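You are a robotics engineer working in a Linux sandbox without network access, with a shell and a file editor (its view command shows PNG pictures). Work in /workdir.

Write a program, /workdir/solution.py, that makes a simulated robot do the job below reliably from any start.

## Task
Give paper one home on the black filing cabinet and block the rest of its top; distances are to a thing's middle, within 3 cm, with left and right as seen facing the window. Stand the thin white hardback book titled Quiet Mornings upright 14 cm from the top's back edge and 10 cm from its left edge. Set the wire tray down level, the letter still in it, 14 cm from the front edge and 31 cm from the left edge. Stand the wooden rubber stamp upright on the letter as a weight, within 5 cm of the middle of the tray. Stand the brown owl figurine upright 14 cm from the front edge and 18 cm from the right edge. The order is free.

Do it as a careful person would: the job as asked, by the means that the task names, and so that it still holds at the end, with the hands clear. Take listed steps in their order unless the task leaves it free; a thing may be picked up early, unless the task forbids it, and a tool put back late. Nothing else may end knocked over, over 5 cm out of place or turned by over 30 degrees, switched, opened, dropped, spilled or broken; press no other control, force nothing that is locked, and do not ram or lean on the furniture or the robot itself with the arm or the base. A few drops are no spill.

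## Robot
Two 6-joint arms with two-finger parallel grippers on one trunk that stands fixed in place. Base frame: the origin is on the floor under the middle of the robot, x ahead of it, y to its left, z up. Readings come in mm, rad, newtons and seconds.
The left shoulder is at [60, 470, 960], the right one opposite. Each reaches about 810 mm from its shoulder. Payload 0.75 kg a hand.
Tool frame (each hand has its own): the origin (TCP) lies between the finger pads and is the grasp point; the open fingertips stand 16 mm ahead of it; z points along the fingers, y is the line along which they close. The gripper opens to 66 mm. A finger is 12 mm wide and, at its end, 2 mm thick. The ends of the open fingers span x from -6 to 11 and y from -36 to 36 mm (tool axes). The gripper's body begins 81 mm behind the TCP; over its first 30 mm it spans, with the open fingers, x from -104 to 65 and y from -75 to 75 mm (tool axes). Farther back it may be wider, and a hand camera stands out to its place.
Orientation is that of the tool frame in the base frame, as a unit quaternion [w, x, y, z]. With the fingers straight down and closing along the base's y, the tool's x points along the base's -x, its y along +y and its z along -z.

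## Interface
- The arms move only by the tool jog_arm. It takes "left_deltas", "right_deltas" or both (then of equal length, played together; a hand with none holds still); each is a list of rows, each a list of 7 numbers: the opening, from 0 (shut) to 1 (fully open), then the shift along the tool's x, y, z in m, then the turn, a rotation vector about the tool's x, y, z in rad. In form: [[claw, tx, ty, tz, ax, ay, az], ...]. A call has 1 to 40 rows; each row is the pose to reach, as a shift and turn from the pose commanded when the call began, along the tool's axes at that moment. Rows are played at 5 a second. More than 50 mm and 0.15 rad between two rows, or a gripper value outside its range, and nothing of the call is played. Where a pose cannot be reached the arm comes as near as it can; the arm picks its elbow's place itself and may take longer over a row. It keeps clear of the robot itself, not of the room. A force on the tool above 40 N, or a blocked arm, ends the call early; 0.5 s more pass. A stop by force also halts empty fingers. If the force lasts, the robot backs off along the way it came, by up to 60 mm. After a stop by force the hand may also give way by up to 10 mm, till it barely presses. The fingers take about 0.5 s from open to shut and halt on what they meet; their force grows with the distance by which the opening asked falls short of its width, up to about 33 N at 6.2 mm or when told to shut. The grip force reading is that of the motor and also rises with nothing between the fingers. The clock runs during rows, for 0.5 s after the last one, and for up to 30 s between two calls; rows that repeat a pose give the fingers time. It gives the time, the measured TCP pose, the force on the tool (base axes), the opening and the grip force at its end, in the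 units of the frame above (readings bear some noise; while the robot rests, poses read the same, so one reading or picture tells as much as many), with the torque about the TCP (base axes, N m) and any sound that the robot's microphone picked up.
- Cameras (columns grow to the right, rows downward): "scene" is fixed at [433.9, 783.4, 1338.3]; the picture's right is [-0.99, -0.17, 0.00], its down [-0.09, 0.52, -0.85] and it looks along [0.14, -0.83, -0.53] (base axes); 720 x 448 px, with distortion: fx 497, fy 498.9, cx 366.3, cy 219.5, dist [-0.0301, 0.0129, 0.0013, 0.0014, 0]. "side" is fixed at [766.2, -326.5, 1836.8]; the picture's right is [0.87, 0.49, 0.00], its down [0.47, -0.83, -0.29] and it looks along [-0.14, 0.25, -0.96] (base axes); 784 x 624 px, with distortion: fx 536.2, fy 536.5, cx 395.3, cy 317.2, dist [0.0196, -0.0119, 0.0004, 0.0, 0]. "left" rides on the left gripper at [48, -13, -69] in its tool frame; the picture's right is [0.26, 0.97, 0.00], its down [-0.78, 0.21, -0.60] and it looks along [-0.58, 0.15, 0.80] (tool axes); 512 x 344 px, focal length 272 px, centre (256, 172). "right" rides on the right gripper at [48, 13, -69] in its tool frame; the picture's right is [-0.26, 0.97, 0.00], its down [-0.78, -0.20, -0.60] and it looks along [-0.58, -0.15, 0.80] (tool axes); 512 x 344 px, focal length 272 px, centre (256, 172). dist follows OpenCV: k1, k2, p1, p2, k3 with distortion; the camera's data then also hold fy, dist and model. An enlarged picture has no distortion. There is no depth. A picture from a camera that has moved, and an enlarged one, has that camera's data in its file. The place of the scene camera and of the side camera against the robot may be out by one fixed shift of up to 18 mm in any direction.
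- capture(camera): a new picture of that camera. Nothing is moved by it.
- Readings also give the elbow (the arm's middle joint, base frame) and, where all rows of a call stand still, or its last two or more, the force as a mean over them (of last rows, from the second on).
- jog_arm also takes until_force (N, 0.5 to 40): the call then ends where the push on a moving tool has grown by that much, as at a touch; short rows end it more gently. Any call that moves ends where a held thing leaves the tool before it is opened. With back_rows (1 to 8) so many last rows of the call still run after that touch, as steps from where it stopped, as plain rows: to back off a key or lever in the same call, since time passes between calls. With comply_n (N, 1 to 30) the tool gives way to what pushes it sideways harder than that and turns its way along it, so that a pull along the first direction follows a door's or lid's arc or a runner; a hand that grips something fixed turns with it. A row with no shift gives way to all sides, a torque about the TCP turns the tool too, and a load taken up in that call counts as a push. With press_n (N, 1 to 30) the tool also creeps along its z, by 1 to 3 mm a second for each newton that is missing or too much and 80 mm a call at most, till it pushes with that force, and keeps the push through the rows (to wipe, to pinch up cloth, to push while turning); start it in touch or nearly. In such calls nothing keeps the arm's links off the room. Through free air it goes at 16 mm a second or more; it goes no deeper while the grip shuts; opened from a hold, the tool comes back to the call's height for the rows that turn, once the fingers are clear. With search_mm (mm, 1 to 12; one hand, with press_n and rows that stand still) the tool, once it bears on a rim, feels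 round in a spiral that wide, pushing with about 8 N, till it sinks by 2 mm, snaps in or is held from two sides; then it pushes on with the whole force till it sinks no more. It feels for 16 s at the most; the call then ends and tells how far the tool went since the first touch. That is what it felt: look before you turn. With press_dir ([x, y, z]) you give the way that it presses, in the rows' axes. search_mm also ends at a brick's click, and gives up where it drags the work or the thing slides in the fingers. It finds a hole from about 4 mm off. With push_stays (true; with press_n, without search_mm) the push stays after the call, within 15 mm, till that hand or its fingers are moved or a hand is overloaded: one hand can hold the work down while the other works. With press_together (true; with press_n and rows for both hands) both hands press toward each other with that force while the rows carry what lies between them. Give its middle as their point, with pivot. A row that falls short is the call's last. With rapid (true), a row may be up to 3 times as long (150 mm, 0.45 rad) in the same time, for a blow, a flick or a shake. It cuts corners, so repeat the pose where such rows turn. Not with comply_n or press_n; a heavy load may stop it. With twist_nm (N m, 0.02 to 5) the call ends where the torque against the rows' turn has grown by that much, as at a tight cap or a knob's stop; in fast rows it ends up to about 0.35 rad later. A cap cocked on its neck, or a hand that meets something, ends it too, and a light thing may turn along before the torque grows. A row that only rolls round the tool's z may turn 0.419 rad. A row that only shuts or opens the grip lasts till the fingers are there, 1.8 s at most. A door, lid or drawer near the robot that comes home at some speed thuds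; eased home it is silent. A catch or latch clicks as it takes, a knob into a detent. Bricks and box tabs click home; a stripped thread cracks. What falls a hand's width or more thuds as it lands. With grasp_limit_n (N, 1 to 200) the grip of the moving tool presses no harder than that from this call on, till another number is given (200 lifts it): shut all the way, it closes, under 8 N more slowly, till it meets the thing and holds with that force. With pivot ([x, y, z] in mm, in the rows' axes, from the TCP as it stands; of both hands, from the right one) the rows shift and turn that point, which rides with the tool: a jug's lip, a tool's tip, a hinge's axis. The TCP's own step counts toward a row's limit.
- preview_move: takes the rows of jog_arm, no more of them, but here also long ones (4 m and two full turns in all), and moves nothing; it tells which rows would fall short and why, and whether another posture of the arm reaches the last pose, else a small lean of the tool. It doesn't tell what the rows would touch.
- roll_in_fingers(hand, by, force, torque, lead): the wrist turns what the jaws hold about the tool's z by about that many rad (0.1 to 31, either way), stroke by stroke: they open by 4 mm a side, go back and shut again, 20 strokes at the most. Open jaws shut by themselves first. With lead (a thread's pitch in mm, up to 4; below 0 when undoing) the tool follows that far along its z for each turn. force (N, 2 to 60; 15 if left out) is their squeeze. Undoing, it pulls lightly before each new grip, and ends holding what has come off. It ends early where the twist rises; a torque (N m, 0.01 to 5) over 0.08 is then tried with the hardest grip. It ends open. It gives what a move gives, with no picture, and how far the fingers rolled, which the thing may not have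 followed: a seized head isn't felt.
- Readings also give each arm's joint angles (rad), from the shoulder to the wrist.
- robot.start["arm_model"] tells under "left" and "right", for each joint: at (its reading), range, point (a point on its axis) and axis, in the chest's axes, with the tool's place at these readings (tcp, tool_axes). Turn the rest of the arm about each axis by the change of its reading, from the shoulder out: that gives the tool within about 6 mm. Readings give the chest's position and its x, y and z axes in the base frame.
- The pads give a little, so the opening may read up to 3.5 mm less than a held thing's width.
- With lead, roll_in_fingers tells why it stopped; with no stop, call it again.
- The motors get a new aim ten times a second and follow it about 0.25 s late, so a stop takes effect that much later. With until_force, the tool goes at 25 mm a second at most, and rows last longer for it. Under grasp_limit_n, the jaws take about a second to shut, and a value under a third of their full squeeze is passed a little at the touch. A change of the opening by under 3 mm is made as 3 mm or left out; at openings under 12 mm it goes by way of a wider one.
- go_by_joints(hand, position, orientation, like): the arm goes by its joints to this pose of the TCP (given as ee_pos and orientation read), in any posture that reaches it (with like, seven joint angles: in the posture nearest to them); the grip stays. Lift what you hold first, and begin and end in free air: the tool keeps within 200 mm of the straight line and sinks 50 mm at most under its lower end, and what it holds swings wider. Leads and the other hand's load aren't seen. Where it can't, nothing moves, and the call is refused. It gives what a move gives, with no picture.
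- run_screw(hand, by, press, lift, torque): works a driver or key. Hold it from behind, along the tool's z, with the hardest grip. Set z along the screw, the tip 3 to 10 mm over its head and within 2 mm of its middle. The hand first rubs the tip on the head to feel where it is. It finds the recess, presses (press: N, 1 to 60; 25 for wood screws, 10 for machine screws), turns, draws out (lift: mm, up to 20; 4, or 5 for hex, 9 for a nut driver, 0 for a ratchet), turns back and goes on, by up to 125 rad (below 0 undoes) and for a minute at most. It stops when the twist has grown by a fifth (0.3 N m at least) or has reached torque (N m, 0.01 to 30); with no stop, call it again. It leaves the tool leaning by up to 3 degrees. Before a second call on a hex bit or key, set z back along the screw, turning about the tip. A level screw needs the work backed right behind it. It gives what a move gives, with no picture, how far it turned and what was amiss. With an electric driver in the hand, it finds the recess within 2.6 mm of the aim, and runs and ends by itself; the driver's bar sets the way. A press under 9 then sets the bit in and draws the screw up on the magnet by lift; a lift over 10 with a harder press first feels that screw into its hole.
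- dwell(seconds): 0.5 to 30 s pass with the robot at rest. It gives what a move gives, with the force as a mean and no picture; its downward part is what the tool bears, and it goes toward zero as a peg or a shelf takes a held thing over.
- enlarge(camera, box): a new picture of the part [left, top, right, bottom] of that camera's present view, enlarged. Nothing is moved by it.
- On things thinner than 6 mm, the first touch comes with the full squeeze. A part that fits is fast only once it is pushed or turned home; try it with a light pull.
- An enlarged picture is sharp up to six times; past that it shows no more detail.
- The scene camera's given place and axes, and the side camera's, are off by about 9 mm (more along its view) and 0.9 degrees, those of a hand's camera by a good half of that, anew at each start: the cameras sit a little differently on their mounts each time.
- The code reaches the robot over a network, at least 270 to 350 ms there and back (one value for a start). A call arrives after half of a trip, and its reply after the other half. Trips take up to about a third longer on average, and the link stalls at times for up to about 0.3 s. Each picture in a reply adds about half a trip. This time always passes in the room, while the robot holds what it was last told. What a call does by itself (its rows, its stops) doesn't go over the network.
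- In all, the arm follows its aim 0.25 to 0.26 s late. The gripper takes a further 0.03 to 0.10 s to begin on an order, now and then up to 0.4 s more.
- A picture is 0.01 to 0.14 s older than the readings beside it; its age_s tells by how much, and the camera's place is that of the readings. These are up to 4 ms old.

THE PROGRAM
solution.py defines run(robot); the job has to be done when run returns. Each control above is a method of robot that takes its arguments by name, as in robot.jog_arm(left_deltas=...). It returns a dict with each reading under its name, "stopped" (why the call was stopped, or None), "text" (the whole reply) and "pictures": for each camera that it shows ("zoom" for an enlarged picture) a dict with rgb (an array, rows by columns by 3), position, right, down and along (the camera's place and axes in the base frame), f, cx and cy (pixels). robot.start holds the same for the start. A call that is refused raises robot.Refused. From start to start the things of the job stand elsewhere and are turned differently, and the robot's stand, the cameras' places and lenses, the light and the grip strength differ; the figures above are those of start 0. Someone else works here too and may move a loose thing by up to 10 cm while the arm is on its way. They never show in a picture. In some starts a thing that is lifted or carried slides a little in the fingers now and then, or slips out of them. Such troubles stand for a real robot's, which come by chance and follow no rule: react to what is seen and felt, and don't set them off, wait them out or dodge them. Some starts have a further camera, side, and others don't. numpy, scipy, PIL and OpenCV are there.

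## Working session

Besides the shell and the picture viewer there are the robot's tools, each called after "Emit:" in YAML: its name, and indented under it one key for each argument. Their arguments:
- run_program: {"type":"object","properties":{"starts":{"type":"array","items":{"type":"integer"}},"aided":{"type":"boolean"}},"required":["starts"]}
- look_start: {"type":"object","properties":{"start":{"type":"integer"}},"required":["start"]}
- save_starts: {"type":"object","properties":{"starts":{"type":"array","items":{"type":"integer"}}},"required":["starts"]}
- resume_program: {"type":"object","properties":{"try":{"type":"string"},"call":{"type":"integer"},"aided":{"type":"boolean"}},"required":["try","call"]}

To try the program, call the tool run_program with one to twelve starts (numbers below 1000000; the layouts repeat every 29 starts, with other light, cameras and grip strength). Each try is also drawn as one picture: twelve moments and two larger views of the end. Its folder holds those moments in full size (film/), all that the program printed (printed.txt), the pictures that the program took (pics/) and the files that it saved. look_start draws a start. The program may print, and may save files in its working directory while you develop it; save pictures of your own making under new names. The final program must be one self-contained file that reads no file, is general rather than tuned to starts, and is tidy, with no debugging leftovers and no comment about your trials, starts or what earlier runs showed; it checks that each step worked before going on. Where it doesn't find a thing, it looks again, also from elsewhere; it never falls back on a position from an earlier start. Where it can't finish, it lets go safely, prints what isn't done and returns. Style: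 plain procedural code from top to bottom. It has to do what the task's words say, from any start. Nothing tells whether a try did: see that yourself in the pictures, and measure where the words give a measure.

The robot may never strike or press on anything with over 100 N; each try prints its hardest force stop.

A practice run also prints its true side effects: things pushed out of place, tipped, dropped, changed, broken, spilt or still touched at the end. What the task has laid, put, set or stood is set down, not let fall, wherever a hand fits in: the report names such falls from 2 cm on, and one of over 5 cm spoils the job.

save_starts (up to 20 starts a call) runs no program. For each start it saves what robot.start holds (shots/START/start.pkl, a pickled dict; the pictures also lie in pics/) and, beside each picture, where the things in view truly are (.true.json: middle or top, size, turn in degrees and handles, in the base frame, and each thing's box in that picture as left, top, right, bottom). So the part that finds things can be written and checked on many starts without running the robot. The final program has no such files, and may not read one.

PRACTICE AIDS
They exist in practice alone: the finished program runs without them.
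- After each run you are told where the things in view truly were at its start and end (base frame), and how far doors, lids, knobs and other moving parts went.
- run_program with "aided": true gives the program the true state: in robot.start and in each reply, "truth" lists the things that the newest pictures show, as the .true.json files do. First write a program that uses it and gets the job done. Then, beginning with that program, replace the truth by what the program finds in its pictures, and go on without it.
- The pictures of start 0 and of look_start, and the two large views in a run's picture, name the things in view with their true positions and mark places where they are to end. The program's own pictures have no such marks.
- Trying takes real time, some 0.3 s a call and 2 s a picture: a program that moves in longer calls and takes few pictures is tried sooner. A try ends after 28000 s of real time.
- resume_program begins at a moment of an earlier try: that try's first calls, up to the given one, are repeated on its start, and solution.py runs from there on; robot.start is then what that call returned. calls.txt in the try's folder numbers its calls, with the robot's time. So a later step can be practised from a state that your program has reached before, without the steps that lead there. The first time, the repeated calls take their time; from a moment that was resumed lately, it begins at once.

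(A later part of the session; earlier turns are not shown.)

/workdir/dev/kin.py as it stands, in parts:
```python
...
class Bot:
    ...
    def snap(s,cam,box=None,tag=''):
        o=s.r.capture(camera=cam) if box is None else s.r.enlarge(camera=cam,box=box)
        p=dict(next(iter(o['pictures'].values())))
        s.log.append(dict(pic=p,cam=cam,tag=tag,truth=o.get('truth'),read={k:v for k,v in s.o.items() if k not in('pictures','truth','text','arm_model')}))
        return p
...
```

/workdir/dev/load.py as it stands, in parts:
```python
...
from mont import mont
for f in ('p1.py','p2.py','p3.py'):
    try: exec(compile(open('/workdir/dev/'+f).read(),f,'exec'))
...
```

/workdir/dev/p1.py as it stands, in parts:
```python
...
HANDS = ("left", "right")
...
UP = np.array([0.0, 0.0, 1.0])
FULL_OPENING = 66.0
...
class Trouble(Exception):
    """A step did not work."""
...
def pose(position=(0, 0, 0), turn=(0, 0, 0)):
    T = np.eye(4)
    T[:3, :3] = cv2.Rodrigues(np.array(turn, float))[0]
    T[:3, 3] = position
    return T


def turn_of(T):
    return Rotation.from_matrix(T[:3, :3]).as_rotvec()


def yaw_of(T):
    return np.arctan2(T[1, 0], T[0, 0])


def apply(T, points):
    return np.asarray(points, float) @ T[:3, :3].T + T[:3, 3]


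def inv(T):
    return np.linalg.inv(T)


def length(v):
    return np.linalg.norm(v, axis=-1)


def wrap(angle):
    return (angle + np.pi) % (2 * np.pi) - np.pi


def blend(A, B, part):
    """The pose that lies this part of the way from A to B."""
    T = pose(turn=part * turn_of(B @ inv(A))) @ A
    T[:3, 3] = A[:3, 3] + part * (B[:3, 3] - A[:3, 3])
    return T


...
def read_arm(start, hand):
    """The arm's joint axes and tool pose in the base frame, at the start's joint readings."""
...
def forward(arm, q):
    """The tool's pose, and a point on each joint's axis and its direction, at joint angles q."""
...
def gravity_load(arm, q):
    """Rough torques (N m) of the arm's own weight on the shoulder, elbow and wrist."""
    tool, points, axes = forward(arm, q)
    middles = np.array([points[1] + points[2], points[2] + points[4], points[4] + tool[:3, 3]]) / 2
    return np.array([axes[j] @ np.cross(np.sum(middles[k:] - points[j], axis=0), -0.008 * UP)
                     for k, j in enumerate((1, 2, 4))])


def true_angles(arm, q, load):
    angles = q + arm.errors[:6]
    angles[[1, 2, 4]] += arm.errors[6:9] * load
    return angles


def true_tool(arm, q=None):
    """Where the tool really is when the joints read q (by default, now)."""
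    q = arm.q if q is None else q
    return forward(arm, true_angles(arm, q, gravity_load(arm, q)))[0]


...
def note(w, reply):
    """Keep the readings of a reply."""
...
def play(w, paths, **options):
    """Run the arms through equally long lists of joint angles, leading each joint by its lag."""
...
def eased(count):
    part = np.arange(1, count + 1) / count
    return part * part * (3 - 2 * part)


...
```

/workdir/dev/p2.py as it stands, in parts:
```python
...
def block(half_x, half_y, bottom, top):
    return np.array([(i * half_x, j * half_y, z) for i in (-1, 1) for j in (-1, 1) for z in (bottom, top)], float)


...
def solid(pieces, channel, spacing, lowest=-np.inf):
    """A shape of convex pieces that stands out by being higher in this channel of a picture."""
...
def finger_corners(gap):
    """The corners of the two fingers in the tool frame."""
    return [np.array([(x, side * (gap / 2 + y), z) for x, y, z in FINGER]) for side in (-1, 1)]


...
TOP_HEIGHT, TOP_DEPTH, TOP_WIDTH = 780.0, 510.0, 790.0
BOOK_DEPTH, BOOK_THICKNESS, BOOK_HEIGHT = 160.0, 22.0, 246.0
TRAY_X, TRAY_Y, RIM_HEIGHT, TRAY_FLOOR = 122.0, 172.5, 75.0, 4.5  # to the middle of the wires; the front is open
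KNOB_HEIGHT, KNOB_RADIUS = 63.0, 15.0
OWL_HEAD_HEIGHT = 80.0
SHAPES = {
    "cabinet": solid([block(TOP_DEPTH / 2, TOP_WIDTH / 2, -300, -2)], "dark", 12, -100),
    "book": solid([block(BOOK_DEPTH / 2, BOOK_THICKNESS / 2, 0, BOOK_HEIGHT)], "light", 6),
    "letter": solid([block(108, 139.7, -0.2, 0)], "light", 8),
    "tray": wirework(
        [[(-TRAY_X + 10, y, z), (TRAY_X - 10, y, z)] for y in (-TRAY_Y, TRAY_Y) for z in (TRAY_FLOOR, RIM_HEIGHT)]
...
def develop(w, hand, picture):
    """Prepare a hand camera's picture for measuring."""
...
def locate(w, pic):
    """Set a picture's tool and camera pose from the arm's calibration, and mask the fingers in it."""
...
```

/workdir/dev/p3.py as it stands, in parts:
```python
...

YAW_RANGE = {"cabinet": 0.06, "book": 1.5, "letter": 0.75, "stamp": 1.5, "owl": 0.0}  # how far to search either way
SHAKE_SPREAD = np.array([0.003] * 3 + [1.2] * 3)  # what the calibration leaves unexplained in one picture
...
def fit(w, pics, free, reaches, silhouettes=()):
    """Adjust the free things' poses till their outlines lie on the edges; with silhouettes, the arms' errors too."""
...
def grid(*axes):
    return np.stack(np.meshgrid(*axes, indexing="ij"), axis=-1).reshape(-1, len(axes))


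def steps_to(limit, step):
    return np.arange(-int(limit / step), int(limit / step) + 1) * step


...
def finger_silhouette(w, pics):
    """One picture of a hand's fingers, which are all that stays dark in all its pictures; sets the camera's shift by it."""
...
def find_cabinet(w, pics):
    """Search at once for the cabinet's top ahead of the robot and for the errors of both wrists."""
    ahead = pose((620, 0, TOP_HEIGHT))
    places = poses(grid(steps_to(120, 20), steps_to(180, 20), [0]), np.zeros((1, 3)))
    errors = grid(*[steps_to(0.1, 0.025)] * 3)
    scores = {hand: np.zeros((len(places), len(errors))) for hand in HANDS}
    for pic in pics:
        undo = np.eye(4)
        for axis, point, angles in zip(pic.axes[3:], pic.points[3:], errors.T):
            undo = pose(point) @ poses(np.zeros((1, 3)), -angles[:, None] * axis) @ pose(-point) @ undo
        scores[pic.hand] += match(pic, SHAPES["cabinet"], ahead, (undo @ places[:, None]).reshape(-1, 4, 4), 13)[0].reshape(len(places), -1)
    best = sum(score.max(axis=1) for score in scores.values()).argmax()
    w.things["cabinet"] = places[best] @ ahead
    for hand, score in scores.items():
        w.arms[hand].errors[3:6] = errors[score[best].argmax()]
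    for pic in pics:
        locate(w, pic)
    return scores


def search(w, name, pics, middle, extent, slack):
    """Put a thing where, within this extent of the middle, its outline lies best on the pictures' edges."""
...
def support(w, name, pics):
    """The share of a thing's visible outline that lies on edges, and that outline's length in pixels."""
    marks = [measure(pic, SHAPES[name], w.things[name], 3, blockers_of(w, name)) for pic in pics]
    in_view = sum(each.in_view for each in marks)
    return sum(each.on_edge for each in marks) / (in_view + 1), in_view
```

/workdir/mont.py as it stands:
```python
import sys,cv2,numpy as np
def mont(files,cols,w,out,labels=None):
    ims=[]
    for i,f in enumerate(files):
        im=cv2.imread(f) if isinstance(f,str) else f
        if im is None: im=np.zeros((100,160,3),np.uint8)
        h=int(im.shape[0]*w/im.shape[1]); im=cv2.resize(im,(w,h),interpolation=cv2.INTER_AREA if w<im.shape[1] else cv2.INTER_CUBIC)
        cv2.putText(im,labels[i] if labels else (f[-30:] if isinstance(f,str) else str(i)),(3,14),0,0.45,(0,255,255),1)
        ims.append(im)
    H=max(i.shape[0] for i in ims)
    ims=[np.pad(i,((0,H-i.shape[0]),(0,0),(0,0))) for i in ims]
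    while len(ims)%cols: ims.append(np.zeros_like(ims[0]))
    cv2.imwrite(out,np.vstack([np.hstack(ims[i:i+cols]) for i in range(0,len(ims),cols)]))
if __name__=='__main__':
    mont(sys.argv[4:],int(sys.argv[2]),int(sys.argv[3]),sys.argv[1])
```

```bash
cd /workdir
cd dev; cat > p4.py <<'E'


# ---------------------------------------------------------------- reach and room

HAND_BODY = np.vstack([grid(np.linspace(-104, 65, 8), np.linspace(-75, 75, 7), [-81, -111]),
                       grid([35, 72], [-35, 0, 35], [-58]), grid([-130, 60], [-40, 0, 40], [-140]),
                       grid([-40, 40], [-40, 40], [-170, -200, -230])])
OBSTACLES = SHAPES | {"tray": solid([block(TRAY_X + 3, 3, 0, RIM_HEIGHT + 3) + (0, y, 0) for y in (-TRAY_Y, TRAY_Y)]
                                    + [block(3, TRAY_Y, 0, RIM_HEIGHT + 3) + (TRAY_X, 0, 0)], "light", 50)}


def aim(point, heading, pitch, roll=0.0):
    """A tool pose whose fingers point this way and this far below level; with no roll, the camera is underneath."""
    return pose(point, (0, 0, heading)) @ pose(turn=(0, np.pi / 2 + pitch, 0)) @ pose(turn=(0, 0, roll))


def bearing(arm, point):
    """The direction of a point as seen from the arm's shoulder."""
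    return np.arctan2(point[1] - arm.points[0][1], point[0] - arm.points[0][0])


def solve(arm, T, near=None):
    """The joint readings that put the true tool at T, with the elbow up and the wrist bent; None if out of reach."""
    wrist = apply(T, (0, 0, -200))
    if length(wrist - arm.points[1]) > 600:
        return None
    q = np.array([-abs(bearing(arm, wrist)) * 0 + arm.at[0], 0.3, 1.0, 0.0, 1.0, 0.0]) if near is None else np.array(near)
    for _ in range(40):
        tool, points, axes = forward(arm, true_angles(arm, q, gravity_load(arm, q)))
        shift, turn = wrist - apply(tool, (0, 0, -200)), turn_of(T @ inv(tool))
        if length(shift) < 0.05 and length(turn) < 3e-4:
            inside = np.all((q > arm.limits[:, 0] + 0.04) & (q < arm.limits[:, 1] - 0.04)) and q[4] > 0.2
            return q if inside else None
        slopes = np.hstack([np.cross(axes, apply(tool, (0, 0, -200)) - points) / 300, axes]).T
        step = np.linalg.solve(slopes.T @ slopes + 1e-4 * np.eye(6), slopes.T @ np.hstack([shift / 300, turn]))
        q = q + step / max(1, 2 * np.abs(step[:3]).max(), np.abs(step[3:]).max())
        if q[4] < 0:
            q[3:] = q[3] + np.pi, -q[4], q[5] + np.pi
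        q = wrap(q)
    return None


def distance_to(name, T, points):
    """About how far the nearest of the points is from the thing at pose T."""
    points = apply(inv(T), points)
    return min((points @ planes[:, :3].T + planes[:, 3]).max(axis=1).min() for planes in OBSTACLES[name].planes)


def room(w, hand, q, things, gripped=None):
    """How far the hand and forearm stay from the top, the window and the things; the fingers may touch the gripped one."""
    arm = w.arms[hand]
    tool, joints, _ = forward(arm, q + arm.errors[:6])
    body = np.vstack([apply(tool, HAND_BODY), np.linspace(joints[2], joints[4], 8) - 35 * UP])
    corners = np.vstack(finger_corners(FULL_OPENING)).reshape(4, 4, 3)
    fingers = apply(tool, np.linspace(corners[::2], corners[1::2], 6).reshape(-1, 3))
    both = np.vstack([body, fingers])
    on_top = apply(inv(things["cabinet"]), both)
    gaps = [on_top[:, 2].min() - 10, body[:, 2].min() - TOP_HEIGHT - 25, TOP_DEPTH / 2 + 20 - on_top[:, 0].max()]
    return min(gaps + [distance_to(name, T, body if name == gripped else both)
                       for name, T in things.items() if name not in ("cabinet", "letter")])


def travel(w, goals):
    """Swing the empty hands to these joint angles, over the things if these are in the way."""
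    count = int(max(np.max(np.abs(q - w.arms[hand].q) / [0.05, 0.04, 0.06, 0.1, 0.1, 0.1]) for hand, q in goals.items())) + 5
    paths = {}
    for hand, goal in goals.items():
        parts, start = eased(count)[:, None], w.arms[hand].q
        ways = [start + parts * (goal - start) - rise * np.sin(np.pi * np.arange(1, count + 1)[:, None] / count) * np.eye(6)[1]
                for rise in (0, 0.1, 0.2, 0.35, 0.5)]
        paths[hand] = ways[0]
        if "cabinet" in w.things:
            paths[hand] = max(ways, key=lambda way: sum(min(room(w, hand, q, w.things), 35) ** 1 for q in way))
    stopped = play(w, paths)
    if stopped:
        raise Trouble(f"the arm was stopped on its way ({stopped})")


def glide(w, goals, speed=40.0):
    """Move the tools in straight lines to these poses, at about this many mm a second."""
    starts = {hand: true_tool(w.arms[hand]) for hand in goals}
    steps = [inv(starts[hand]) @ T for hand, T in goals.items()]
    count = int(max(length(T[:3, 3]) + 200 * length(turn_of(T)) for T in steps) * 5 / speed) + 2
    paths = {hand: [w.arms[hand].q] for hand in goals}
    for hand, path in paths.items():
        for part in eased(count):
            path.append(solve(w.arms[hand], blend(starts[hand], goals[hand], part), path[-1]))
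            if path[-1] is None:
                raise Trouble(f"the {hand} hand cannot reach along its way")
    stopped = play(w, {hand: path[1:] for hand, path in paths.items()})
    if stopped:
        raise Trouble(f"the arm was stopped ({stopped})")


def settle(w, goals, within=2.0):
    """Make up for what the soft joints have left of a move."""
    for _ in range(3):
        if max(length((true_tool(w.arms[hand]) - T)[:3, 3]) for hand, T in goals.items()) > within:
            glide(w, goals)


def set_fingers(w, hands, opening, rows=4):
    """Bring the fingers to this opening in even steps, with the arms at rest."""
    deltas = {}
    for hand in hands:
        arm = w.arms[hand]
        openings = np.clip(np.linspace(arm.gap, opening, rows + 1)[1:], 0, FULL_OPENING)
        deltas[hand + "_deltas"] = [[float(each / FULL_OPENING), 0, 0, 0, 0, 0, 0] for each in [*openings, opening, opening]]
        arm.opening = opening
    note(w, w.robot.jog_arm(**deltas))
E
cat > t7.py <<'E'
from load import *
exec(open('p4.py').read())
L=pickle.load(open('layouts.pkl','rb')); st=L[0]['st']
a=read_arm(st,'left'); print(a.limits.T,a.points,a.axes,a.at,sep='\n'); b=read_arm(st,'right'); print(b.axes)
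QS=[[0.6,0.1,1.2,0,1.7,0.2],[0.62,0.42,0.7,0,2.1,0.0],[0.55,0.2,0.8,0,1.7,-1.4],[0.65,0.2,0.8,0,1.3,-2.95],[0.4,-0.1,1.1,0,1.1,-2.95],[0.45,0.0,1.3,-0.3,0.9,-2.7],[0.7,0.0,1.5,-0.9,0.8,-2.2],[0.3,0.3,1.0,0.3,1.1,-2.95]]
for q in QS:
    T=forward(a,np.array(q))[0]; t=time.time(); s=solve(a,T); print(T[:3,3].round(),T[:3,2],s,time.time()-t)
for s in (1,15,4): print(L[s]['st']['left_joint angles'],L[s]['st']['left_elbow'])
E
python t7.py
```

```text
[[-3.05 -1.82  0.03 -3.05 -1.83 -3.05]
 [ 3.05  1.22  3.11  3.05  2.2   3.05]]
[[  60.29  469.99  911.9 ]
 [  60.29  469.99  959.9 ]
 [ 145.57  362.27 1233.1 ]
 [ 269.34  205.95 1216.1 ]
 [ 331.13  127.83 1207.5 ]
 [ 330.43  128.93 1102.8 ]]
[[ 0.    0.   -1.  ]
 [ 0.78  0.62  0.  ]
 [ 0.78  0.62  0.  ]
 [-0.62  0.78  0.09]
 [ 0.78  0.62  0.  ]
 [ 0.01 -0.01  1.  ]]
[ 0.9   0.27  1.39 -0.    1.5   0.9 ]
[[ 0.    0.    1.  ]
 [-0.64  0.76  0.  ]
 [-0.64  0.76  0.  ]
 [ 0.76  0.64  0.07]
 [-0.65  0.76  0.  ]
 [-0.01 -0.01 -1.  ]]
[ 396.  240. 1135.] [ 0.12 -0.08 -0.99] [ 0.6  0.1  1.2 -0.   1.7  0.2] 0.001973390579223633
[ 411.  219. 1141.] [-0.06  0.05 -1.  ] [0.62 0.42 0.7  0.   2.1  0.  ] 0.0017590522766113281
[ 449.  232. 1224.] [ 0.36 -0.22 -0.9 ] [ 0.55  0.2   0.8  -0.    1.7  -1.4 ] 0.0020933151245117188
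[ 474.  156. 1271.] [ 0.59 -0.45 -0.67] [ 0.65  0.2   0.8   0.    1.3  -2.95] 0.002557516098022461
[ 479.  293. 1325.] [ 0.79 -0.34 -0.51] [ 0.4  -0.1   1.1  -0.    1.1  -2.95] 0.002535581588745117
[ 538.  291. 1229.] [ 0.82 -0.14 -0.56] [ 0.45 -0.    1.3  -0.3   0.9  -2.7 ] 0.002503633499145508
[ 518.  231. 1202.] [ 0.92 -0.04 -0.4 ] [ 0.7 -0.   1.5 -0.9  0.8 -2.2] 0.0025153160095214844
[ 587.  252. 1169.] [ 0.56 -0.45 -0.7 ] [ 0.3   0.3   1.    0.3   1.1  -2.95] 0.0025603771209716797
[-0.745, 0.044, 0.0, 1.515, -0.002, 1.621, -0.745] [112.9, 518.9, 1257.1]
[-0.693, 0.421, 0.0, 1.227, -0.003, 1.538, -0.691] [195.9, 583.0, 1208.9]
[-0.714, 0.058, 0.0, 1.717, -0.002, 1.405, -0.714] [118.0, 520.1, 1256.0]
```

```bash
cd /workdir/dev; python - <<'E'
s=open('p4.py').read()
s=s.replace("np.array([-abs(bearing(arm, wrist)) * 0 + arm.at[0], 0.3,","np.array([bearing(arm, wrist) * arm.axes[0][2], 0.3,").replace(", 35) ** 1 for",", 35) for")
open('p4.py','w').write(s)
E
cat > p5.py <<'E'


# ---------------------------------------------------------------- finding the things

# Joint angles from which a hand looks over the cabinet; the same angles give the other arm the mirrored pose.
CALIBRATION_VIEWS = [(0.6, 0.1, 1.2, 0, 1.7, 0.2), (0.62, 0.42, 0.7, 0, 2.1, 0), (0.55, 0.2, 0.8, 0, 1.7, -1.4),
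                     (0.7, 0, 1.5, -0.9, 0.8, -2.2)]
OVERVIEWS = [(0.45, 0, 1.3, -0.3, 0.9, -2.7), (0.3, 0.3, 1.0, 0.3, 1.1, -2.9), (0.65, 0.2, 0.8, 0, 1.3, -2.9),
             (0.4, -0.1, 1.1, 0, 1.1, -2.9)]
FURTHER_VIEWS = [(0.15, 0.1, 1.0, 0, 1.35, -2.9), (0.8, 0.3, 0.8, -0.3, 1.3, -2.5), (0.4, 0.35, 0.6, 0, 1.6, -2.9)]
SUPPORT_NEEDED = {"cabinet": 0.5, "letter": 0.75, "tray": 0.6, "book": 0.6, "owl": 0.65, "stamp": 0.65}


def photograph(w, hands=HANDS):
    return [locate(w, develop(w, hand, w.robot.capture(camera=hand)["pictures"][hand])) for hand in hands]


def tour(w, views):
    pics = []
    for q in views:
        travel(w, {hand: np.array(q, float) for hand in HANDS})
        pics += photograph(w)
    return pics


def shown(w, name, pics):
    """Whether the pictures show the thing where it is taken to be."""
    share, in_view = support(w, name, pics)
    return share > SUPPORT_NEEDED[name] and in_view > 80


def calibrate(w, pics, overviews):
    """Work out the arms' errors and all the things' places from these pictures; tell whether that came out well."""
    w.things = {}
    for arm in w.arms.values():
        arm.errors[:] = 0
    silhouettes = [finger_silhouette(w, [pic for pic in pics if pic.hand == hand]) for hand in HANDS]
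    for pic in pics:
        pic.shake[:], pic.edges = 0, {}
        locate(w, pic)
    find_cabinet(w, pics)
    fit(w, pics, ["cabinet"], (14, 12, 10, 8), silhouettes)
    w.things = {}
    search(w, "letter", overviews, AHEAD @ pose(TRAY_FLOOR * UP), (250, 400), 11)
    search(w, "book", overviews, AHEAD, (250, 400), 11)
    w.things["tray"] = pose(-TRAY_FLOOR * UP) @ w.things["letter"]
    fit(w, pics, list(w.things), (14, 12, 10, 8, 6, 5, 4, 3), silhouettes)
    search(w, "cabinet", pics, AHEAD, (100, 200), 5)
    fit(w, pics, list(w.things), (4, 3), silhouettes)
    for name in ("owl", "stamp"):
        search(w, name, overviews, w.things["cabinet"], (250, 400), 5)
    fit(w, pics, list(w.things), (5, 4, 3, 3, 2, 2), silhouettes)
    return all(shown(w, name, pics) for name in w.things)


def survey(w):
    """Look the cabinet over from several sides, and from further ones if anything stays unclear."""
    if play(w, {hand: [arm.q + part * np.array([0, -0.1, -0.25, 0, 0.25, 0]) for part in eased(8)] for hand, arm in w.arms.items()}):
        raise Trouble("the arms could not rise")
    pics, overviews = tour(w, CALIBRATION_VIEWS), tour(w, OVERVIEWS)
    if not calibrate(w, pics + overviews, overviews):
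        overviews += tour(w, FURTHER_VIEWS)
        calibrate(w, pics + overviews, overviews)
    w.lost = {name for name in w.things if not shown(w, name, pics + overviews)}
    if "cabinet" in w.lost:
        raise Trouble("the cabinet's top was not found")


def follow(w, name, pics, extent):
    """Fit a thing where it was last; if it is not there, search this far round. Tell whether it was found."""
    names, before = ["letter", "tray"] if name == "tray" else [name], dict(w.things)
    fit(w, pics, names, (8, 6, 4, 3, 2))
    if not all(shown(w, each, pics) for each in names) and extent:
        for pic in pics:
            pic.shake[:] = 0
            locate(w, pic)
        search(w, names[0], pics, pose(before[names[0]][:3, 3]), (extent, extent), 7)
        if name == "tray":
            search(w, "tray", pics, pose((*w.things["letter"][:2, 3], TOP_HEIGHT)), (0, 0), 7)
        fit(w, pics, names, (8, 6, 4, 3, 2))
    found = all(shown(w, each, pics) for each in names)
    if not found:
        w.things = before
    return found


def look_around(w):
    """Bring the places of all things up to date."""
    pics, w.lost = [], {"tray", "book", "owl", "stamp"}
    for views in (OVERVIEWS[1:], FURTHER_VIEWS):
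        if w.lost:
            pics += tour(w, views)
            w.lost = {name for name in ("tray", "book", "owl", "stamp") if not follow(w, name, pics, 200)}


# ---------------------------------------------------------------- moving the things

BACK_OFF = {"book": 120, "tray": 70, "stamp": 80, "owl": 85}  # from here the hand looks and goes straight in
GRIP_WIDTH = {"book": (14, 27), "tray": (0.3, 14), "stamp": (20, 34), "owl": (38, 62)}
PAD = pose((-3, 0, -4))  # the tool, from the point between the fingers at which things are taken
LIFT = 16.0


def grip_options(w, name, hand, start):
    """The ways to hold a thing with this hand, as (cost, tool pose in the thing's frame)."""
    heading = bearing(w.arms[hand], start[:3, 3]) - yaw_of(start)
    if name == "book":
        near_end = 0.0 if np.cos(heading) > 0 else np.pi
        return [((65 - depth) + 20 * abs(pitch - 0.45),
                 pose(turn=near_end * UP) @ aim((depth - BOOK_DEPTH / 2, 0, BOOK_HEIGHT - 30), 0, pitch, np.pi))
                for depth in (65, 55, 45, 35, 25) for pitch in np.arange(0.05, 1.0, 0.1)]
    if name == "tray":
        side = 1 if hand == "left" else -1
        return [(40 * lean + 20 * slant,
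                 pose((8, side * TRAY_Y, RIM_HEIGHT), (-side * lean, 0, 0)) @ aim((0, 0, 0), 0, np.pi / 2 - slant) @ PAD)
                for lean in np.arange(0, 1.1, 0.1) for slant in np.arange(0, 0.9, 0.1)]
    height, best_pitch = (KNOB_HEIGHT, 1.15) if name == "stamp" else (OWL_HEAD_HEIGHT - 2, 0.75)
    return [(20 * abs(pitch - best_pitch) + 15 * abs(swerve), aim(height * UP, heading + swerve, pitch) @ PAD)
            for pitch in np.arange(0.25, 1.5, 0.1) for swerve in steps_to(0.9, 0.3)]


def best_grip(w, name, hand, places):
    """The cheapest grip that reaches the thing at all these places with room to spare, and its cost."""
    arm, best = w.arms[hand], (np.inf, None)
    for cost, grip in sorted(grip_options(w, name, hand, places[0]), key=lambda option: option[0]):
        for place, back in [(place, back) for place in places for back in (0, BACK_OFF[name])]:
            tool = place @ grip @ pose((0, 0, -back))
            q = solve(arm, tool) if cost < best[0] else None
            gap = -1 if q is None else room(w, hand, q, w.things | {name: place}, name)
            stretch = length(apply(tool, (0, 0, -200)) - arm.points[1])
            cost += np.inf if gap < 0 else max(0, 15 - gap) + max(0, stretch - 580)
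        if cost < best[0]:
            best = (cost, grip)
    return best


def plan(w, name, goal):
    """The pose in which the thing is to end at this point, and for each hand that takes it a grip at its start and end."""
    start = w.things[name]
    if name == "tray":
        end = pose(goal, yaw_of(w.things["cabinet"]) * UP)
        grips = {hand: [best_grip(w, name, hand, [place])[1] for place in (start, end)] for hand in HANDS}
    else:
        choices = []
        for hand in HANDS:
            turn = bearing(w.arms[hand], goal) - bearing(w.arms[hand], start[:3, 3])
            square = wrap(2 * (yaw_of(w.things["cabinet"]) - yaw_of(start))) / 2
            for turn in [square] if name == "book" else [turn, turn - 0.4, turn + 0.4]:
                end = pose(goal, (yaw_of(start) + turn) * UP)
                cost, grip = best_grip(w, name, hand, [start, end])
                choices.append((cost + 5 * abs(turn), end, {hand: [grip, grip]}))
        _, end, grips = min(choices, key=lambda choice: choice[0])
    if any(grip is None for pair in grips.values() for grip in pair):
        raise Trouble("no hand can reach it")
    return end, grips


def close_in(w, name, goal):
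    """Bring the open hands before the thing and see from there that it still stands where it did."""
    for _ in range(3):
        if name in w.lost:
            raise Trouble("it was not found")
        end, grips = plan(w, name, goal)
        expected, back = w.things[name], pose((0, 0, -BACK_OFF[name]))
        travel(w, {hand: solve(w.arms[hand], expected @ pair[0] @ back) for hand, pair in grips.items()})
        if follow(w, name, photograph(w, grips), 0) and length((w.things[name] - expected)[:3, 3]) < 15:
            return end, grips
        look_around(w)
    raise Trouble("it was not where it seemed to be")


def check_hold(w, name, hands):
    narrowest, widest = GRIP_WIDTH[name]
    if not all(narrowest < w.arms[hand].gap < widest for hand in hands):
        raise Trouble("it is not in the fingers")


def move_thing(w, name, goal):
    """Take a thing, carry it low over the top and set it down with its foot's middle at the goal."""
    end, grips = close_in(w, name, goal)
    start, back = w.things[name], pose((0, 0, -BACK_OFF[name]))
    settle(w, {hand: start @ pair[0] @ back for hand, pair in grips.items()}, 3.0)
    glide(w, {hand: start @ pair[0] for hand, pair in grips.items()})
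    settle(w, {hand: start @ pair[0] for hand, pair in grips.items()})
    snap(w, "at")
    set_fingers(w, grips, 0.0)
    snap(w, "shut")
    check_hold(w, name, grips)
    slips = {hand: inv(start @ pair[0]) @ true_tool(w.arms[hand]) for hand, pair in grips.items()}

    def tools(place, part):
        return {hand: place @ blend(*pair, part) @ slips[hand] for hand, pair in grips.items()}

    up = pose(LIFT * UP)
    if name == "stamp" and end[2, 3] > TOP_HEIGHT + 1:
        up = pose((RIM_HEIGHT + LIFT) * UP)
    glide(w, tools(up @ start, 0), 25)
    settle(w, tools(up @ start, 0), 4.0)
    snap(w, "up")
    check_hold(w, name, grips)
    glide(w, tools(up @ end, 1), 50)
    settle(w, tools(up @ end, 1), 4.0)
    snap(w, "over")
    check_hold(w, name, grips)
    glide(w, tools(pose(-4 * UP) @ end, 1), 25)
    snap(w, "down")
    set_fingers(w, grips, FULL_OPENING, 8)
    if name == "tray":
        w.things["letter"] = end @ inv(start) @ w.things["letter"]
    w.things[name] = end
    glide(w, {hand: true_tool(w.arms[hand]) @ back for hand in grips})
    snap(w, "off")


def goal_of(w, name):
    """Where the task wants a thing's foot."""
    if name == "stamp":
        return np.array([*w.things["tray"][:2, 3], TOP_HEIGHT + TRAY_FLOOR])
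    front, back, left, right = -TOP_DEPTH / 2, TOP_DEPTH / 2, TOP_WIDTH / 2, -TOP_WIDTH / 2
    x, y = {"book": (back - 140, left - 100), "tray": (front + 140, left - 310), "owl": (front + 140, right + 180)}[name]
    return apply(w.things["cabinet"], (x, y, 0))


def run(robot):
    w = SimpleNamespace(robot=robot, arms={hand: read_arm(robot.start, hand) for hand in HANDS}, things={}, lost=set())
    note(w, robot.start)
    survey(w)
    for name in ("book", "tray", "stamp", "owl"):
        move_thing(w, name, goal_of(w, name))
        look_around(w)
E
python - <<'E'
s=open('p3.py').read()
s=s.replace('''    ahead = pose((620, 0, TOP_HEIGHT))
''','').replace('"cabinet"], ahead,','"cabinet"], AHEAD,').replace("places[best] @ ahead","places[best] @ AHEAD").replace("    return scores\n","")
s=s.replace("YAW_RANGE =","AHEAD = pose((620, 0, TOP_HEIGHT))  # the middle of the space in which the cabinet is looked for\nYAW_RANGE =")
open('p3.py','w').write(s)
s=open('load.py').read().replace("'p3.py')","'p3.py','p4.py','p5.py')"); open('load.py','w').write(s)
E
cat > t7.py <<'E'
from load import *
L=pickle.load(open('layouts.pkl','rb'))
def desc(T):
    a=T[:3,2]; return f"h{np.degrees(np.arctan2(a[1],a[0])):.0f}p{np.degrees(np.arcsin(-a[2])):.0f}"
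for s,l in L.items():
    t=time.time(); w=SimpleNamespace(arms={h:read_arm(l['st'],h) for h in HANDS},things=dict(l['T']),lost=set()); o=f"{s} "
    for n in("book","tray","stamp","owl"):
        try:
            end,g=plan(w,n,goal_of(w,n)); st=w.things[n]
            for h,p in g.items():
                r=[room(w,h,solve(w.arms[h],P@G),w.things|{n:P},n) for P,G in zip((st,end),p)]
                o+=f"| {n[:2]} {h[0]} {desc(st@p[0])} {desc(end@p[1])} r{r[0]:.0f},{r[1]:.0f} "+(f"d{80+p[0][0,3]:.0f} " if n=='book' else '')
            w.things[n]=end
        except Trouble as e: o+=f'| {n} FAIL '
    print(o,round(time.time()-t))
E
python t7.py
```

```text
0 | bo l h0p9 h0p9 r13,13 d65 | tr l h-61p35 h0p84 r21,19 | tr r h1p90 h0p79 r53,44 | st l h-31p66 h-20p66 r12,44 | ow r h9p43 h1p43 r42,42  0
1 | bo l h0p20 h0p20 r13,13 d65 | tr l h-27p57 h0p84 r17,24 | tr r h1p90 h0p84 r53,52 | st l h-71p60 h-71p60 r8,44 | ow r h22p37 h9p37 r36,36  1
2 | bo l h0p20 h0p20 r13,13 d65 | tr l h1p79 h0p84 r44,24 | tr r h1p90 h0p90 r53,53 | st l h-31p66 h-23p66 r26,44 | ow r h10p37 h4p37 r36,36  0
3 | bo l h0p20 h0p20 r13,13 d65 | tr l h-34p62 h0p84 r26,24 | tr r h1p90 h0p84 r53,52 | st l h-15p60 h-20p60 r13,44 | ow r h2p20 h-8p20 r9,9  1
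4 | bo l h0p20 h0p20 r13,13 d65 | tr l h-34p54 h0p84 r17,24 | tr r h1p90 h0p84 r53,52 | st l h-71p37 h-71p37 r3,23 | ow r h15p37 h9p37 r36,36  1
5 | bo l h0p20 h0p20 r13,13 d65 | tr l h1p61 h0p84 r18,24 | tr r h1p90 h0p84 r53,52 | st l h-18p66 h-20p66 r38,44 | ow r h14p43 h9p43 r42,42  0
6 | bo l h0p20 h0p20 r13,13 d65 | tr l h1p67 h0p84 r27,24 | tr r h1p90 h0p84 r53,52 | st l h-20p66 h-20p66 r32,44 | ow r h11p43 h9p43 r42,42  0
7 | bo l h0p20 h0p20 r13,13 d65 | tr l h1p79 h0p84 r44,18 | tr r h1p90 h0p90 r53,53 | st l h-23p66 h-23p66 r20,44 | ow r h18p49 h4p49 r45,45  0
8 | bo l h0p20 h0p20 r13,13 d65 | tr l h-12p66 h0p84 r27,24 | tr r h1p90 h0p84 r53,52 | st l h-30p49 h-60p49 r21,35 | ow r h14p43 h9p43 r42,42  1
9 | bo l h0p20 h0p20 r13,13 d65 | tr l h-63p47 h0p84 r27,24 | tr r h1p90 h0p90 r53,53 | st l h-21p66 h-23p66 r40,44 | ow r h14p37 h4p37 r36,36  0
10 | bo l h0p9 h0p9 r13,13 d65 | tr l h-9p61 h0p84 r18,24 | tr r h1p90 h0p79 r53,44 | st l h-27p66 h-20p66 r14,44 | ow r h-2p26 h7p26 r18,18  1
11 | bo l h0p20 h0p20 r13,13 d65 | tr l h-48p54 h0p84 r24,24 | tr r h1p90 h0p84 r53,52 | st l h-54p54 h-54p54 r6,45 | ow r h13p43 h9p43 r42,42  1
12 | bo l h0p20 h0p20 r13,13 d65 | tr l h-27p57 h0p84 r17,24 | tr r h1p90 h0p90 r53,53 | st l h-34p66 h-26p66 r15,44 | ow r h12p37 h-2p37 r36,36  1
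13 | bo l h0p20 h0p20 r13,13 d65 | tr l h-58p40 h0p84 r19,24 | tr r h1p90 h0p73 r53,36 | st l h-75p66 h-68p66 r23,44 | ow r h2p26 h12p26 r18,18  1
14 | bo l h0p9 h0p9 r13,13 d65 | tr l h1p61 h0p84 r18,24 | tr r h1p90 h0p79 r53,44 | st l h-23p66 h-20p66 r40,44 | ow r h11p43 h1p43 r42,42  0
15 | bo l h0p20 h0p20 r13,13 d65 | tr l h1p79 h0p84 r44,23 | tr r h1p90 h0p90 r53,53 | st l h-15p66 h-6p66 r13,44 | ow r h7p37 h4p37 r36,36  1
16 | bo l h0p20 h0p20 r13,13 d65 | tr l h-63p47 h0p84 r27,24 | tr r h1p90 h0p90 r53,53 | st l h-32p66 h-23p66 r18,44 | ow r h-3p20 h-13p20 r9,9  1
17 | bo l h0p20 h0p20 r13,13 d65 | tr l h-19p59 h0p84 r18,24 | tr r h1p90 h0p73 r53,36 | st l h-16p66 h-16p66 r27,44 | ow r h16p43 h6p43 r42,42  0
18 | bo l h0p20 h0p20 r13,13 d65 | tr l h-24p65 h0p84 r27,24 | tr r h1p90 h0p84 r53,52 | st l h-29p49 h-60p49 r21,35 | ow r h12p43 h9p43 r42,42  1
19 | bo l h0p20 h0p20 r13,13 d65 | tr l h-27p57 h0p84 r17,24 | tr r h1p90 h0p90 r53,53 | st l h-24p66 h-23p66 r40,44 | ow r h6p43 h4p43 r42,42  0
20 | bo l h0p20 h0p20 r13,13 d65 | tr l h1p90 h0p84 r53,24 | tr r h1p90 h0p84 r53,52 | st l h-16p66 h-25p66 r3,44 | ow r h25p43 h9p43 r42,42  1
21 | bo l h0p20 h0p20 r13,14 d65 | tr l h1p79 h0p84 r44,24 | tr r h1p90 h0p84 r53,52 | st l h-26p66 h-20p66 r7,44 | ow r h14p43 h9p43 r42,42  0
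22 | bo l h0p20 h0p20 r13,14 d65 | tr l h1p61 h0p84 r18,24 | tr r h1p90 h0p84 r53,52 | st l h-13p66 h-20p66 r40,44 | ow r h14p43 h9p43 r42,42  0
23 | bo l h0p20 h0p20 r13,13 d65 | tr l h-34p54 h0p84 r17,24 | tr r h1p90 h0p84 r53,52 | st l h-18p66 h-20p66 r40,44 | ow r h22p49 h9p49 r45,45  0
24 | bo l h0p20 h0p20 r13,13 d65 | tr l h-56p45 h0p84 r20,24 | tr r h1p90 h0p90 r53,53 | st l h-23p66 h-23p66 r7,44 | ow r h16p43 h4p43 r42,42  0
25 | bo l h0p9 h0p9 r13,13 d65 | tr l h1p67 h0p84 r27,24 | tr r h1p90 h0p79 r53,44 | st l h-8p66 h-3p66 r13,44 | ow r h9p43 h1p43 r42,42  0
26 | bo l h0p20 h0p20 r13,13 d65 | tr l h-52p49 h0p84 r22,24 | tr r h1p90 h0p90 r53,53 | st l h-37p66 h-26p66 r24,44 | ow r h-9p26 h4p26 r18,18  1
27 | bo l h0p20 h0p20 r13,14 d65 | tr l h-12p66 h0p84 r27,11 | tr r h1p90 h0p84 r53,52 | st l h-57p66 h-54p66 r11,44 | ow r h22p37 h9p37 r36,36  1
28 | bo l h0p20 h0p20 r13,13 d65 | tr l h-19p59 h0p84 r18,24 | tr r h1p90 h0p90 r53,53 | st l h-24p66 h-23p66 r24,44 | ow r h12p43 h4p43 r42,42  0
```

```bash
cd /workdir/dev; cat > dbg.py <<'E'


import pickle, traceback, time as _time
np.set_printoptions(precision=1, suppress=True, linewidth=200)
LOG = open('log.txt', 'w', buffering=1); PICS = []; TRUTH = {}; NOW = {'t': 0, 'n': 0}; SNAP = True
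KEYS = {'book': 'hardback book', 'tray': 'wire letter tray', 'stamp': 'rubber stamp', 'owl': 'owl figurine', 'letter': 'letter'}
def log(*a): print(f"[{NOW['n']} {NOW['t']:.0f}s]", *a, file=LOG)
class Spy:
    def __init__(s, r): s.r = r; s.start = r.start; s.Refused = r.Refused; s.see(r.start)
    def see(s, o):
        NOW['t'] = o.get('t', NOW['t'])
        for t in o.get('truth') or []: TRUTH[t['name'] + ('_t' if 'top' in t else '')] = dict(t, n=NOW['n'])
    def __getattr__(s, k):
        def f(**a):
            o = getattr(s.r, k)(**a); NOW['n'] += 1; s.see(o)
            if o.get('stopped'): log('STOPPED', o['stopped'])
            if 'sound' in o['text'].lower() or 'thud' in o['text'].lower(): log('SOUND', [l for l in o['text'].split('\n') if 'sound' in l.lower() or 'thud' in l.lower()])
            return o
        return f
def tstr(n):
    t = TRUTH.get(KEYS[n])
    if not t: return '-'
    return f"{n}@{t['n']} {np.array(t['centre'])} yaw {t.get('yaw')} z {t.get('foot_top_z')} " + ' '.join(f'{k}={v}' for k, v in t.items() if 'tilt' in k or 'lean' in k)
def snap(w, tag):
    if SNAP: photograph(w)
    log(tag, CUR[0], *[f"{h[0]} {true_tool(a)[:3, 3]} gap {a.gap} F {a.force}" for h, a in w.arms.items() if h in CUR[1]], tstr(CUR[0]))
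CUR = [None, ()]
def _wrap(name, before=None, after=None):
    f = globals()[name]
    def g(*a, **k):
        if before: before(*a, **k)
        r = f(*a, **k)
        if after: after(r, *a, **k)
        return r
    globals()[name] = g
def _pics(r, w, *a):
    for p in r: p.n = NOW['n']; PICS.append(dict(n=NOW['n'], hand=p.hand, rgb=p.rgb, q=p.q, gap=w.arms[p.hand].gap, mount=p.mount, f=p.f, truth=dict(TRUTH), things=dict(w.things), errors=w.arms[p.hand].errors.copy()))
_wrap('photograph', after=_pics)
def _est(w, n): return f"{w.things[n][:3, 3]} {np.degrees(yaw_of(w.things[n])):.1f}"
_wrap('calibrate', after=lambda r, w, pics, o: [log('cal', r, n, _est(w, n), '%.2f %.0f' % support(w, n, pics), tstr(n) if n in KEYS else TRUTH.get('filing cabinet top_t', {}).get('top')) for n in w.things])
_wrap('follow', after=lambda r, w, n, pics, e: log('follow', r, n, e, _est(w, n), '%.2f %.0f' % support(w, n, pics), tstr(n)))
def _plan(r, w, n, g):
    CUR[:] = n, tuple(r[1]); log('plan', n, r[0][:3, 3], {h: (w.things[n] @ p[0])[:3, 2].round(2).tolist() for h, p in r[1].items()})
_wrap('plan', after=_plan)
_wrap('glide', after=lambda r, w, g, *a: log('  glide', *[(true_tool(w.arms[h]) - T)[:3, 3] for h, T in g.items()]))
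_run = run
def run(robot):
    try: _run(Spy(robot))
    except Exception: log(traceback.format_exc()); print(traceback.format_exc()[-300:])
    finally: pickle.dump(dict(start={k: v for k, v in robot.start.items()}, pics=PICS), open('pics.pkl', 'wb'))
E
cat > build.sh <<'E'
cd /workdir/dev; cat p1.py p2.py p3.py p4.py p5.py $@ > ../solution.py
E
sh build.sh dbg.py; python -c "import ast;ast.parse(open('../solution.py').read())"; wc -l ../solution.py
```

```text
923 ../solution.py
```

Emit:
run_program:
  starts: [2]
  aided: true

```text
start 2: the program ran to its end; ended at 89 s after 40 calls; force stops 1, the hardest at 40 N; side effects: book is still touched; book does not stay where it was left; picture: runs/008_start2/film.png
truly, at the start (base frame, mm): hardback book middle [683.0, 129.0, 903.0], turned -90.0 degrees; filing cabinet top top [590.0, -45.0, 780.0], turned -90.0 degrees; wire letter tray middle [481.0, -116.0, 818.0], turned -89.0 degrees; rubber stamp middle [359.0, 293.0, 819.0], turned -111.0 degrees; wire letter tray top [481.0, -115.0, 784.0], turned -89.0 degrees; owl figurine middle [783.0, -346.0, 831.0], turned -18.0 degrees; letter middle [478.0, -115.0, 784.0], its own corners [[372.0, -256.0, 784.0], [588.0, -253.0, 784.0], [584.0, 26.0, 785.0], [368.0, 22.0, 784.0]], 100% lying open
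truly, at the end (base frame, mm): hardback book middle [685.0, 127.0, 913.0], turned -90.0 degrees; filing cabinet top top [590.0, -45.0, 780.0], turned -90.0 degrees; wire letter tray middle [481.0, -116.0, 818.0], turned -89.0 degrees; rubber stamp middle [359.0, 293.0, 819.0], turned -111.0 degrees; wire letter tray top [481.0, -115.0, 784.0], turned -89.0 degrees; owl figurine middle [783.0, -346.0, 831.0], turned -18.0 degrees; granite wedge middle [749.0, -70.0, 794.0], turned 0.0 degrees; second blind slat middle [970.0, 290.0, 984.0], turned to 0.0 degrees (shut 0.0, open 85.0); third blind slat middle [970.0, 290.0, 1030.0], turned to 0.0 degrees (shut 0.0, open 85.0); first blind slat middle [970.0, 290.0, 937.0], turned to 0.0 degrees (shut 0.0, open 85.0); fourth blind slat middle [970.0, 290.0, 1077.0], turned to 0.0 degrees (shut 0.0, open 85.0); fifth blind slat middle [970.0, 290.0, 1123.0], turned to 0.0 degrees (shut 0.0, open 85.0); pen middle [924.0, 350.0, 890.0], turned -88.0 degrees; sixth blind slat middle [970.0, 290.0, 1170.0], turned to 0.0 degrees (shut 0.0, open 85.0); letter middle [478.0, -115.0, 784.0], its own corners [[372.0, -256.0, 784.0], [588.0, -253.0, 784.0], [584.0, 26.0, 785.0], [368.0, 22.0, 784.0]], 100% lying open; seventh blind slat middle [970.0, 290.0, 1216.0], turned to 0.0 degrees (shut 0.0, open 85.0)
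truly, parts that move: seventh blind slat turns from 0 (shut) to 85 (open) degrees: 0 at the start, 0 to 0 on the way, 0 at the end; eighth blind slat turns from 0 (shut) to 85 (open) degrees: 0 at the start, 0 to 0 on the way, 0 at the end; sixth blind slat turns from 0 (shut) to 85 (open) degrees: 0 at the start, 0 to 0 on the way, 0 at the end; ninth blind slat turns from 0 (shut) to 85 (open) degrees: 0 at the start, 0 to 0 on the way, 0 at the end; fifth blind slat turns from 0 (shut) to 85 (open) degrees: 0 at the start, 0 to 0 on the way, 0 at the end; fourth blind slat turns from 0 (shut) to 85 (open) degrees: 0 at the start, 0 to 0 on the way, 0 at the end; third blind slat turns from 0 (shut) to 85 (open) degrees: 0 at the start, 0 to 0 on the way, 0 at the end; second blind slat turns from 0 (shut) to 85 (open) degrees: 0 at the start, 0 to 0 on the way, 0 at the end
k)
  File "solution.py", line 625, in glide
    raise Trouble(f"the arm was stopped ({stopped})")
<run_path>.Trouble: the arm was stopped (stopped in row 3 (left hand): the force on the tool passed its limit at 40 N (the readings are from after the stop); the commanded pose is now the measured one)
```

```bash
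cd /workdir/runs/008_start2; cat log.txt | cut -c1-250; tail -8 calls.txt | cut -c1-300
```

```text
[25 40s] cal True letter [ 478.2 -118.5  786.6] 0.9 1.00 5204 letter@19 [ 478. -115.  784.] yaw None z None 
[25 40s] cal True book [683.2 126.2 780. ] 0.1 0.87 4418 book@25 [683. 129. 903.] yaw -90.0 z [780.0, 1026.0] tilt=0
[25 40s] cal True tray [ 481.6 -117.9  780. ] 0.9 0.95 10503 tray@25 [ 481. -116.  818.] yaw -89.0 z [779.0, 858.0] tilt=0
[25 40s] cal True cabinet [589.8 -47.4 780. ] -0.1 0.65 5626 [590.0, -45.0, 780.0]
[25 40s] cal True owl [ 785.4 -351.2  780. ] -0.0 0.96 1058 owl@25 [ 783. -346.  831.] yaw -18.0 z [780.0, 882.0] tilt=0
[25 40s] cal True stamp [358.  290.1 780. ] 70.0 0.99 312 stamp@25 [359. 293. 819.] yaw -111.0 z [780.0, 858.0] tilt=0
[25 40s] plan book [705.2 247.5 780. ] {'left': [0.94, 0.0, -0.34]}
[27 68s] follow True book 0 [683.9 126.5 780. ] -0.0 0.91 533 book@27 [683. 129. 903.] yaw -90.0 z [780.0, 1026.0] tilt=0
[28 73s]   glide [-0.8 -2.2 -4. ]
[29 75s]   glide [ 0.5 -1.  -4.7]
[30 76s]   glide [ 1.7  1.9 -3.7]
[31 77s]   glide [-1.2 -0.  -2.3]
[33 77s] at book l [667.7 126.5 993.7] gap 66.0 F [ 6.7 -3.1 -6.5] book@33 [684. 129. 903.] yaw -90.0 z [780.0, 1026.0] tilt=0
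[36 81s] shut book l [667.  125.5 995.6] gap 21.8 F [ 8.  -6.  -0.2] book@36 [684. 129. 903.] yaw -90.0 z [780.0, 1026.0] tilt=0
[37 84s]   glide [ -0.7  -0.3 -14.6]
[38 86s]   glide [ 0.2 -0.5 -9.4]
[39 87s]   glide [ 0.6 -0.3 -6.5]
[40 89s] STOPPED stopped in row 3 (left hand): the force on the tool passed its limit at 40 N (the readings are from after the stop); the commanded pose is now the measured one
[40 89s] Traceback (most recent call last):
  File "solution.py", line 921, in run
    try: _run(Spy(robot))
         ~~~~^^^^^^^^^^^^
  File "solution.py", line 872, in run
    move_thing(w, name, goal_of(w, name))
    ~~~~~~~~~~^^^^^^^^^^^^^^^^^^^^^^^^^^^
  File "solution.py", line 841, in move_thing
    settle(w, tools(up @ start, 0), 4.0)
    ~~~~~~^^^^^^^^^^^^^^^^^^^^^^^^^^^^^^
  File "solution.py", line 632, in settle
    glide(w, goals)
    ~~~~~^^^^^^^^^^
  File "solution.py", line 905, in g
    r = f(*a, **k)
  File "solution.py", line 625, in glide
    raise Trouble(f"the arm was stopped ({stopped})")
<run_path>.Trouble: the arm was stopped (stopped in row 3 (left hand): the force on the tool passed its limit at 40 N (the readings are from after the stop); the commanded pose is now the measured one)

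33 78.3 s capture
34 81.0 s jog_arm
35 81.4 s capture
36 81.9 s capture
37 84.0 s jog_arm
38 85.7 s jog_arm
39 87.2 s jog_arm
40 89.0 s jog_arm
```

View /workdir/runs/008_start2/film.png

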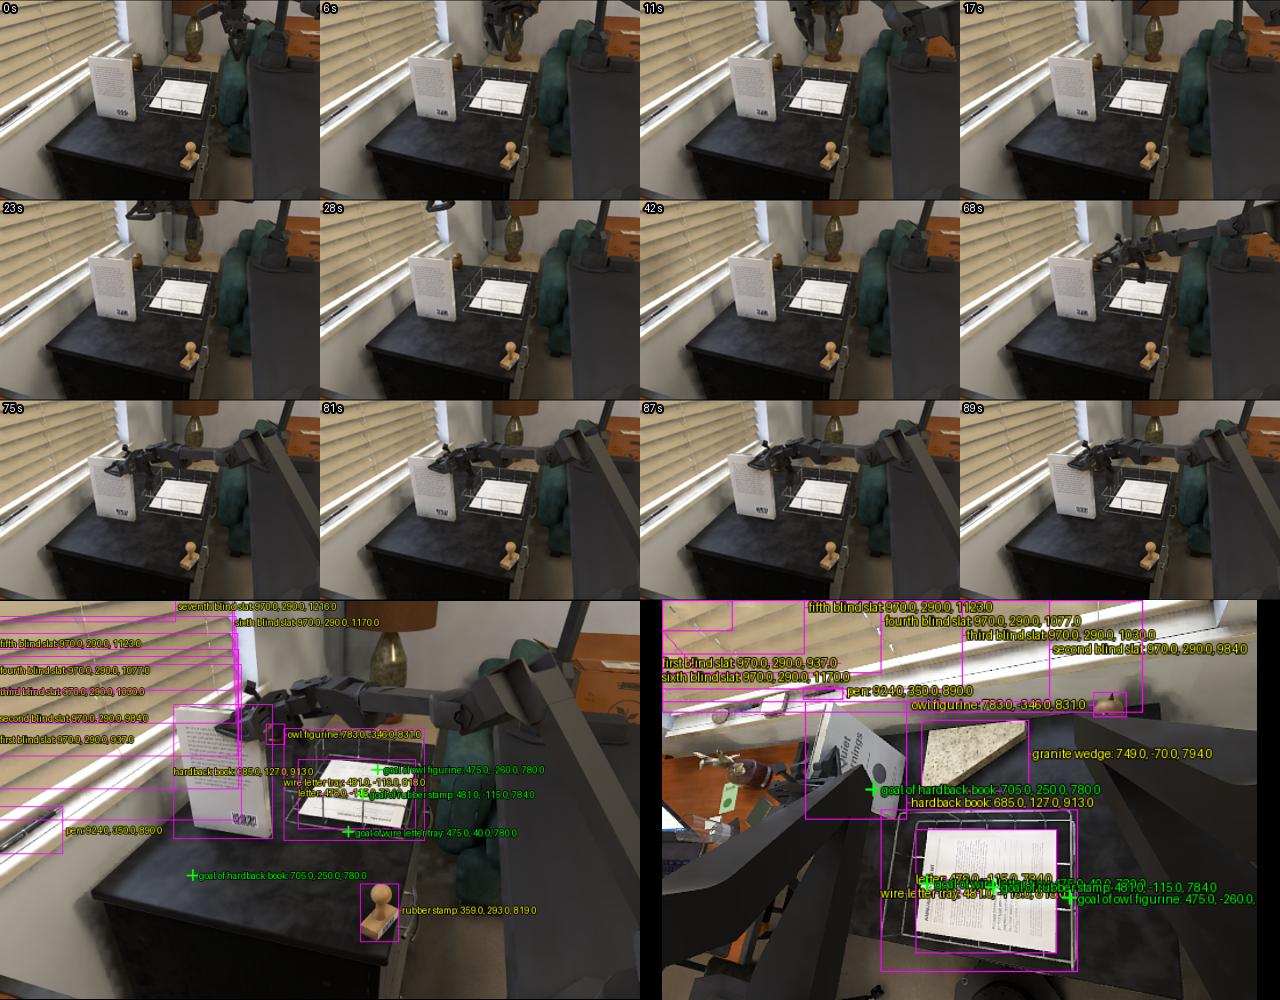

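```bash
cd /workdir/dev; cat > e4.py <<'E'

def _run(robot):
    D = pickle.load(open('/workdir/runs/008_start2/pics.pkl', 'rb'))
    w = SimpleNamespace(robot=robot, arms={h: read_arm(D['start'], h) for h in HANDS}, things=D['pics'][-1]['things'], lost=set())
    for p in D['pics']: w.arms[p['hand']].errors = p['errors']
    a = w.arms['left']; a.opening = 0
    o = robot.dwell(seconds=0.5); note(w, o); q0 = a.q.copy(); T0 = forward(a, q0)[0]; tot = 0
    np.set_printoptions(precision=3)
    log(o['text']); log(a.q, length(forward(a, q0)[1][4] - a.points[1]))
    for dz in [6] * 10 + [-8] * 9:
        d = T0[:3, :3].T @ UP * dz / 1000; tot += dz
        o = robot.jog_arm(left_deltas=[[0, *(d * k / 2).tolist(), 0, 0, 0] for k in (1, 2, 2)]); note(w, o)
        robot.capture(camera='right')
        log(tot, (forward(a, a.q)[0] - T0)[:3, 3].round(1), a.q - q0, a.force, o['left_torque'], tstr('book')[8:])
        if o['stopped']: break
E
sh build.sh dbg.py e4.py
```

```text
(no output)
```

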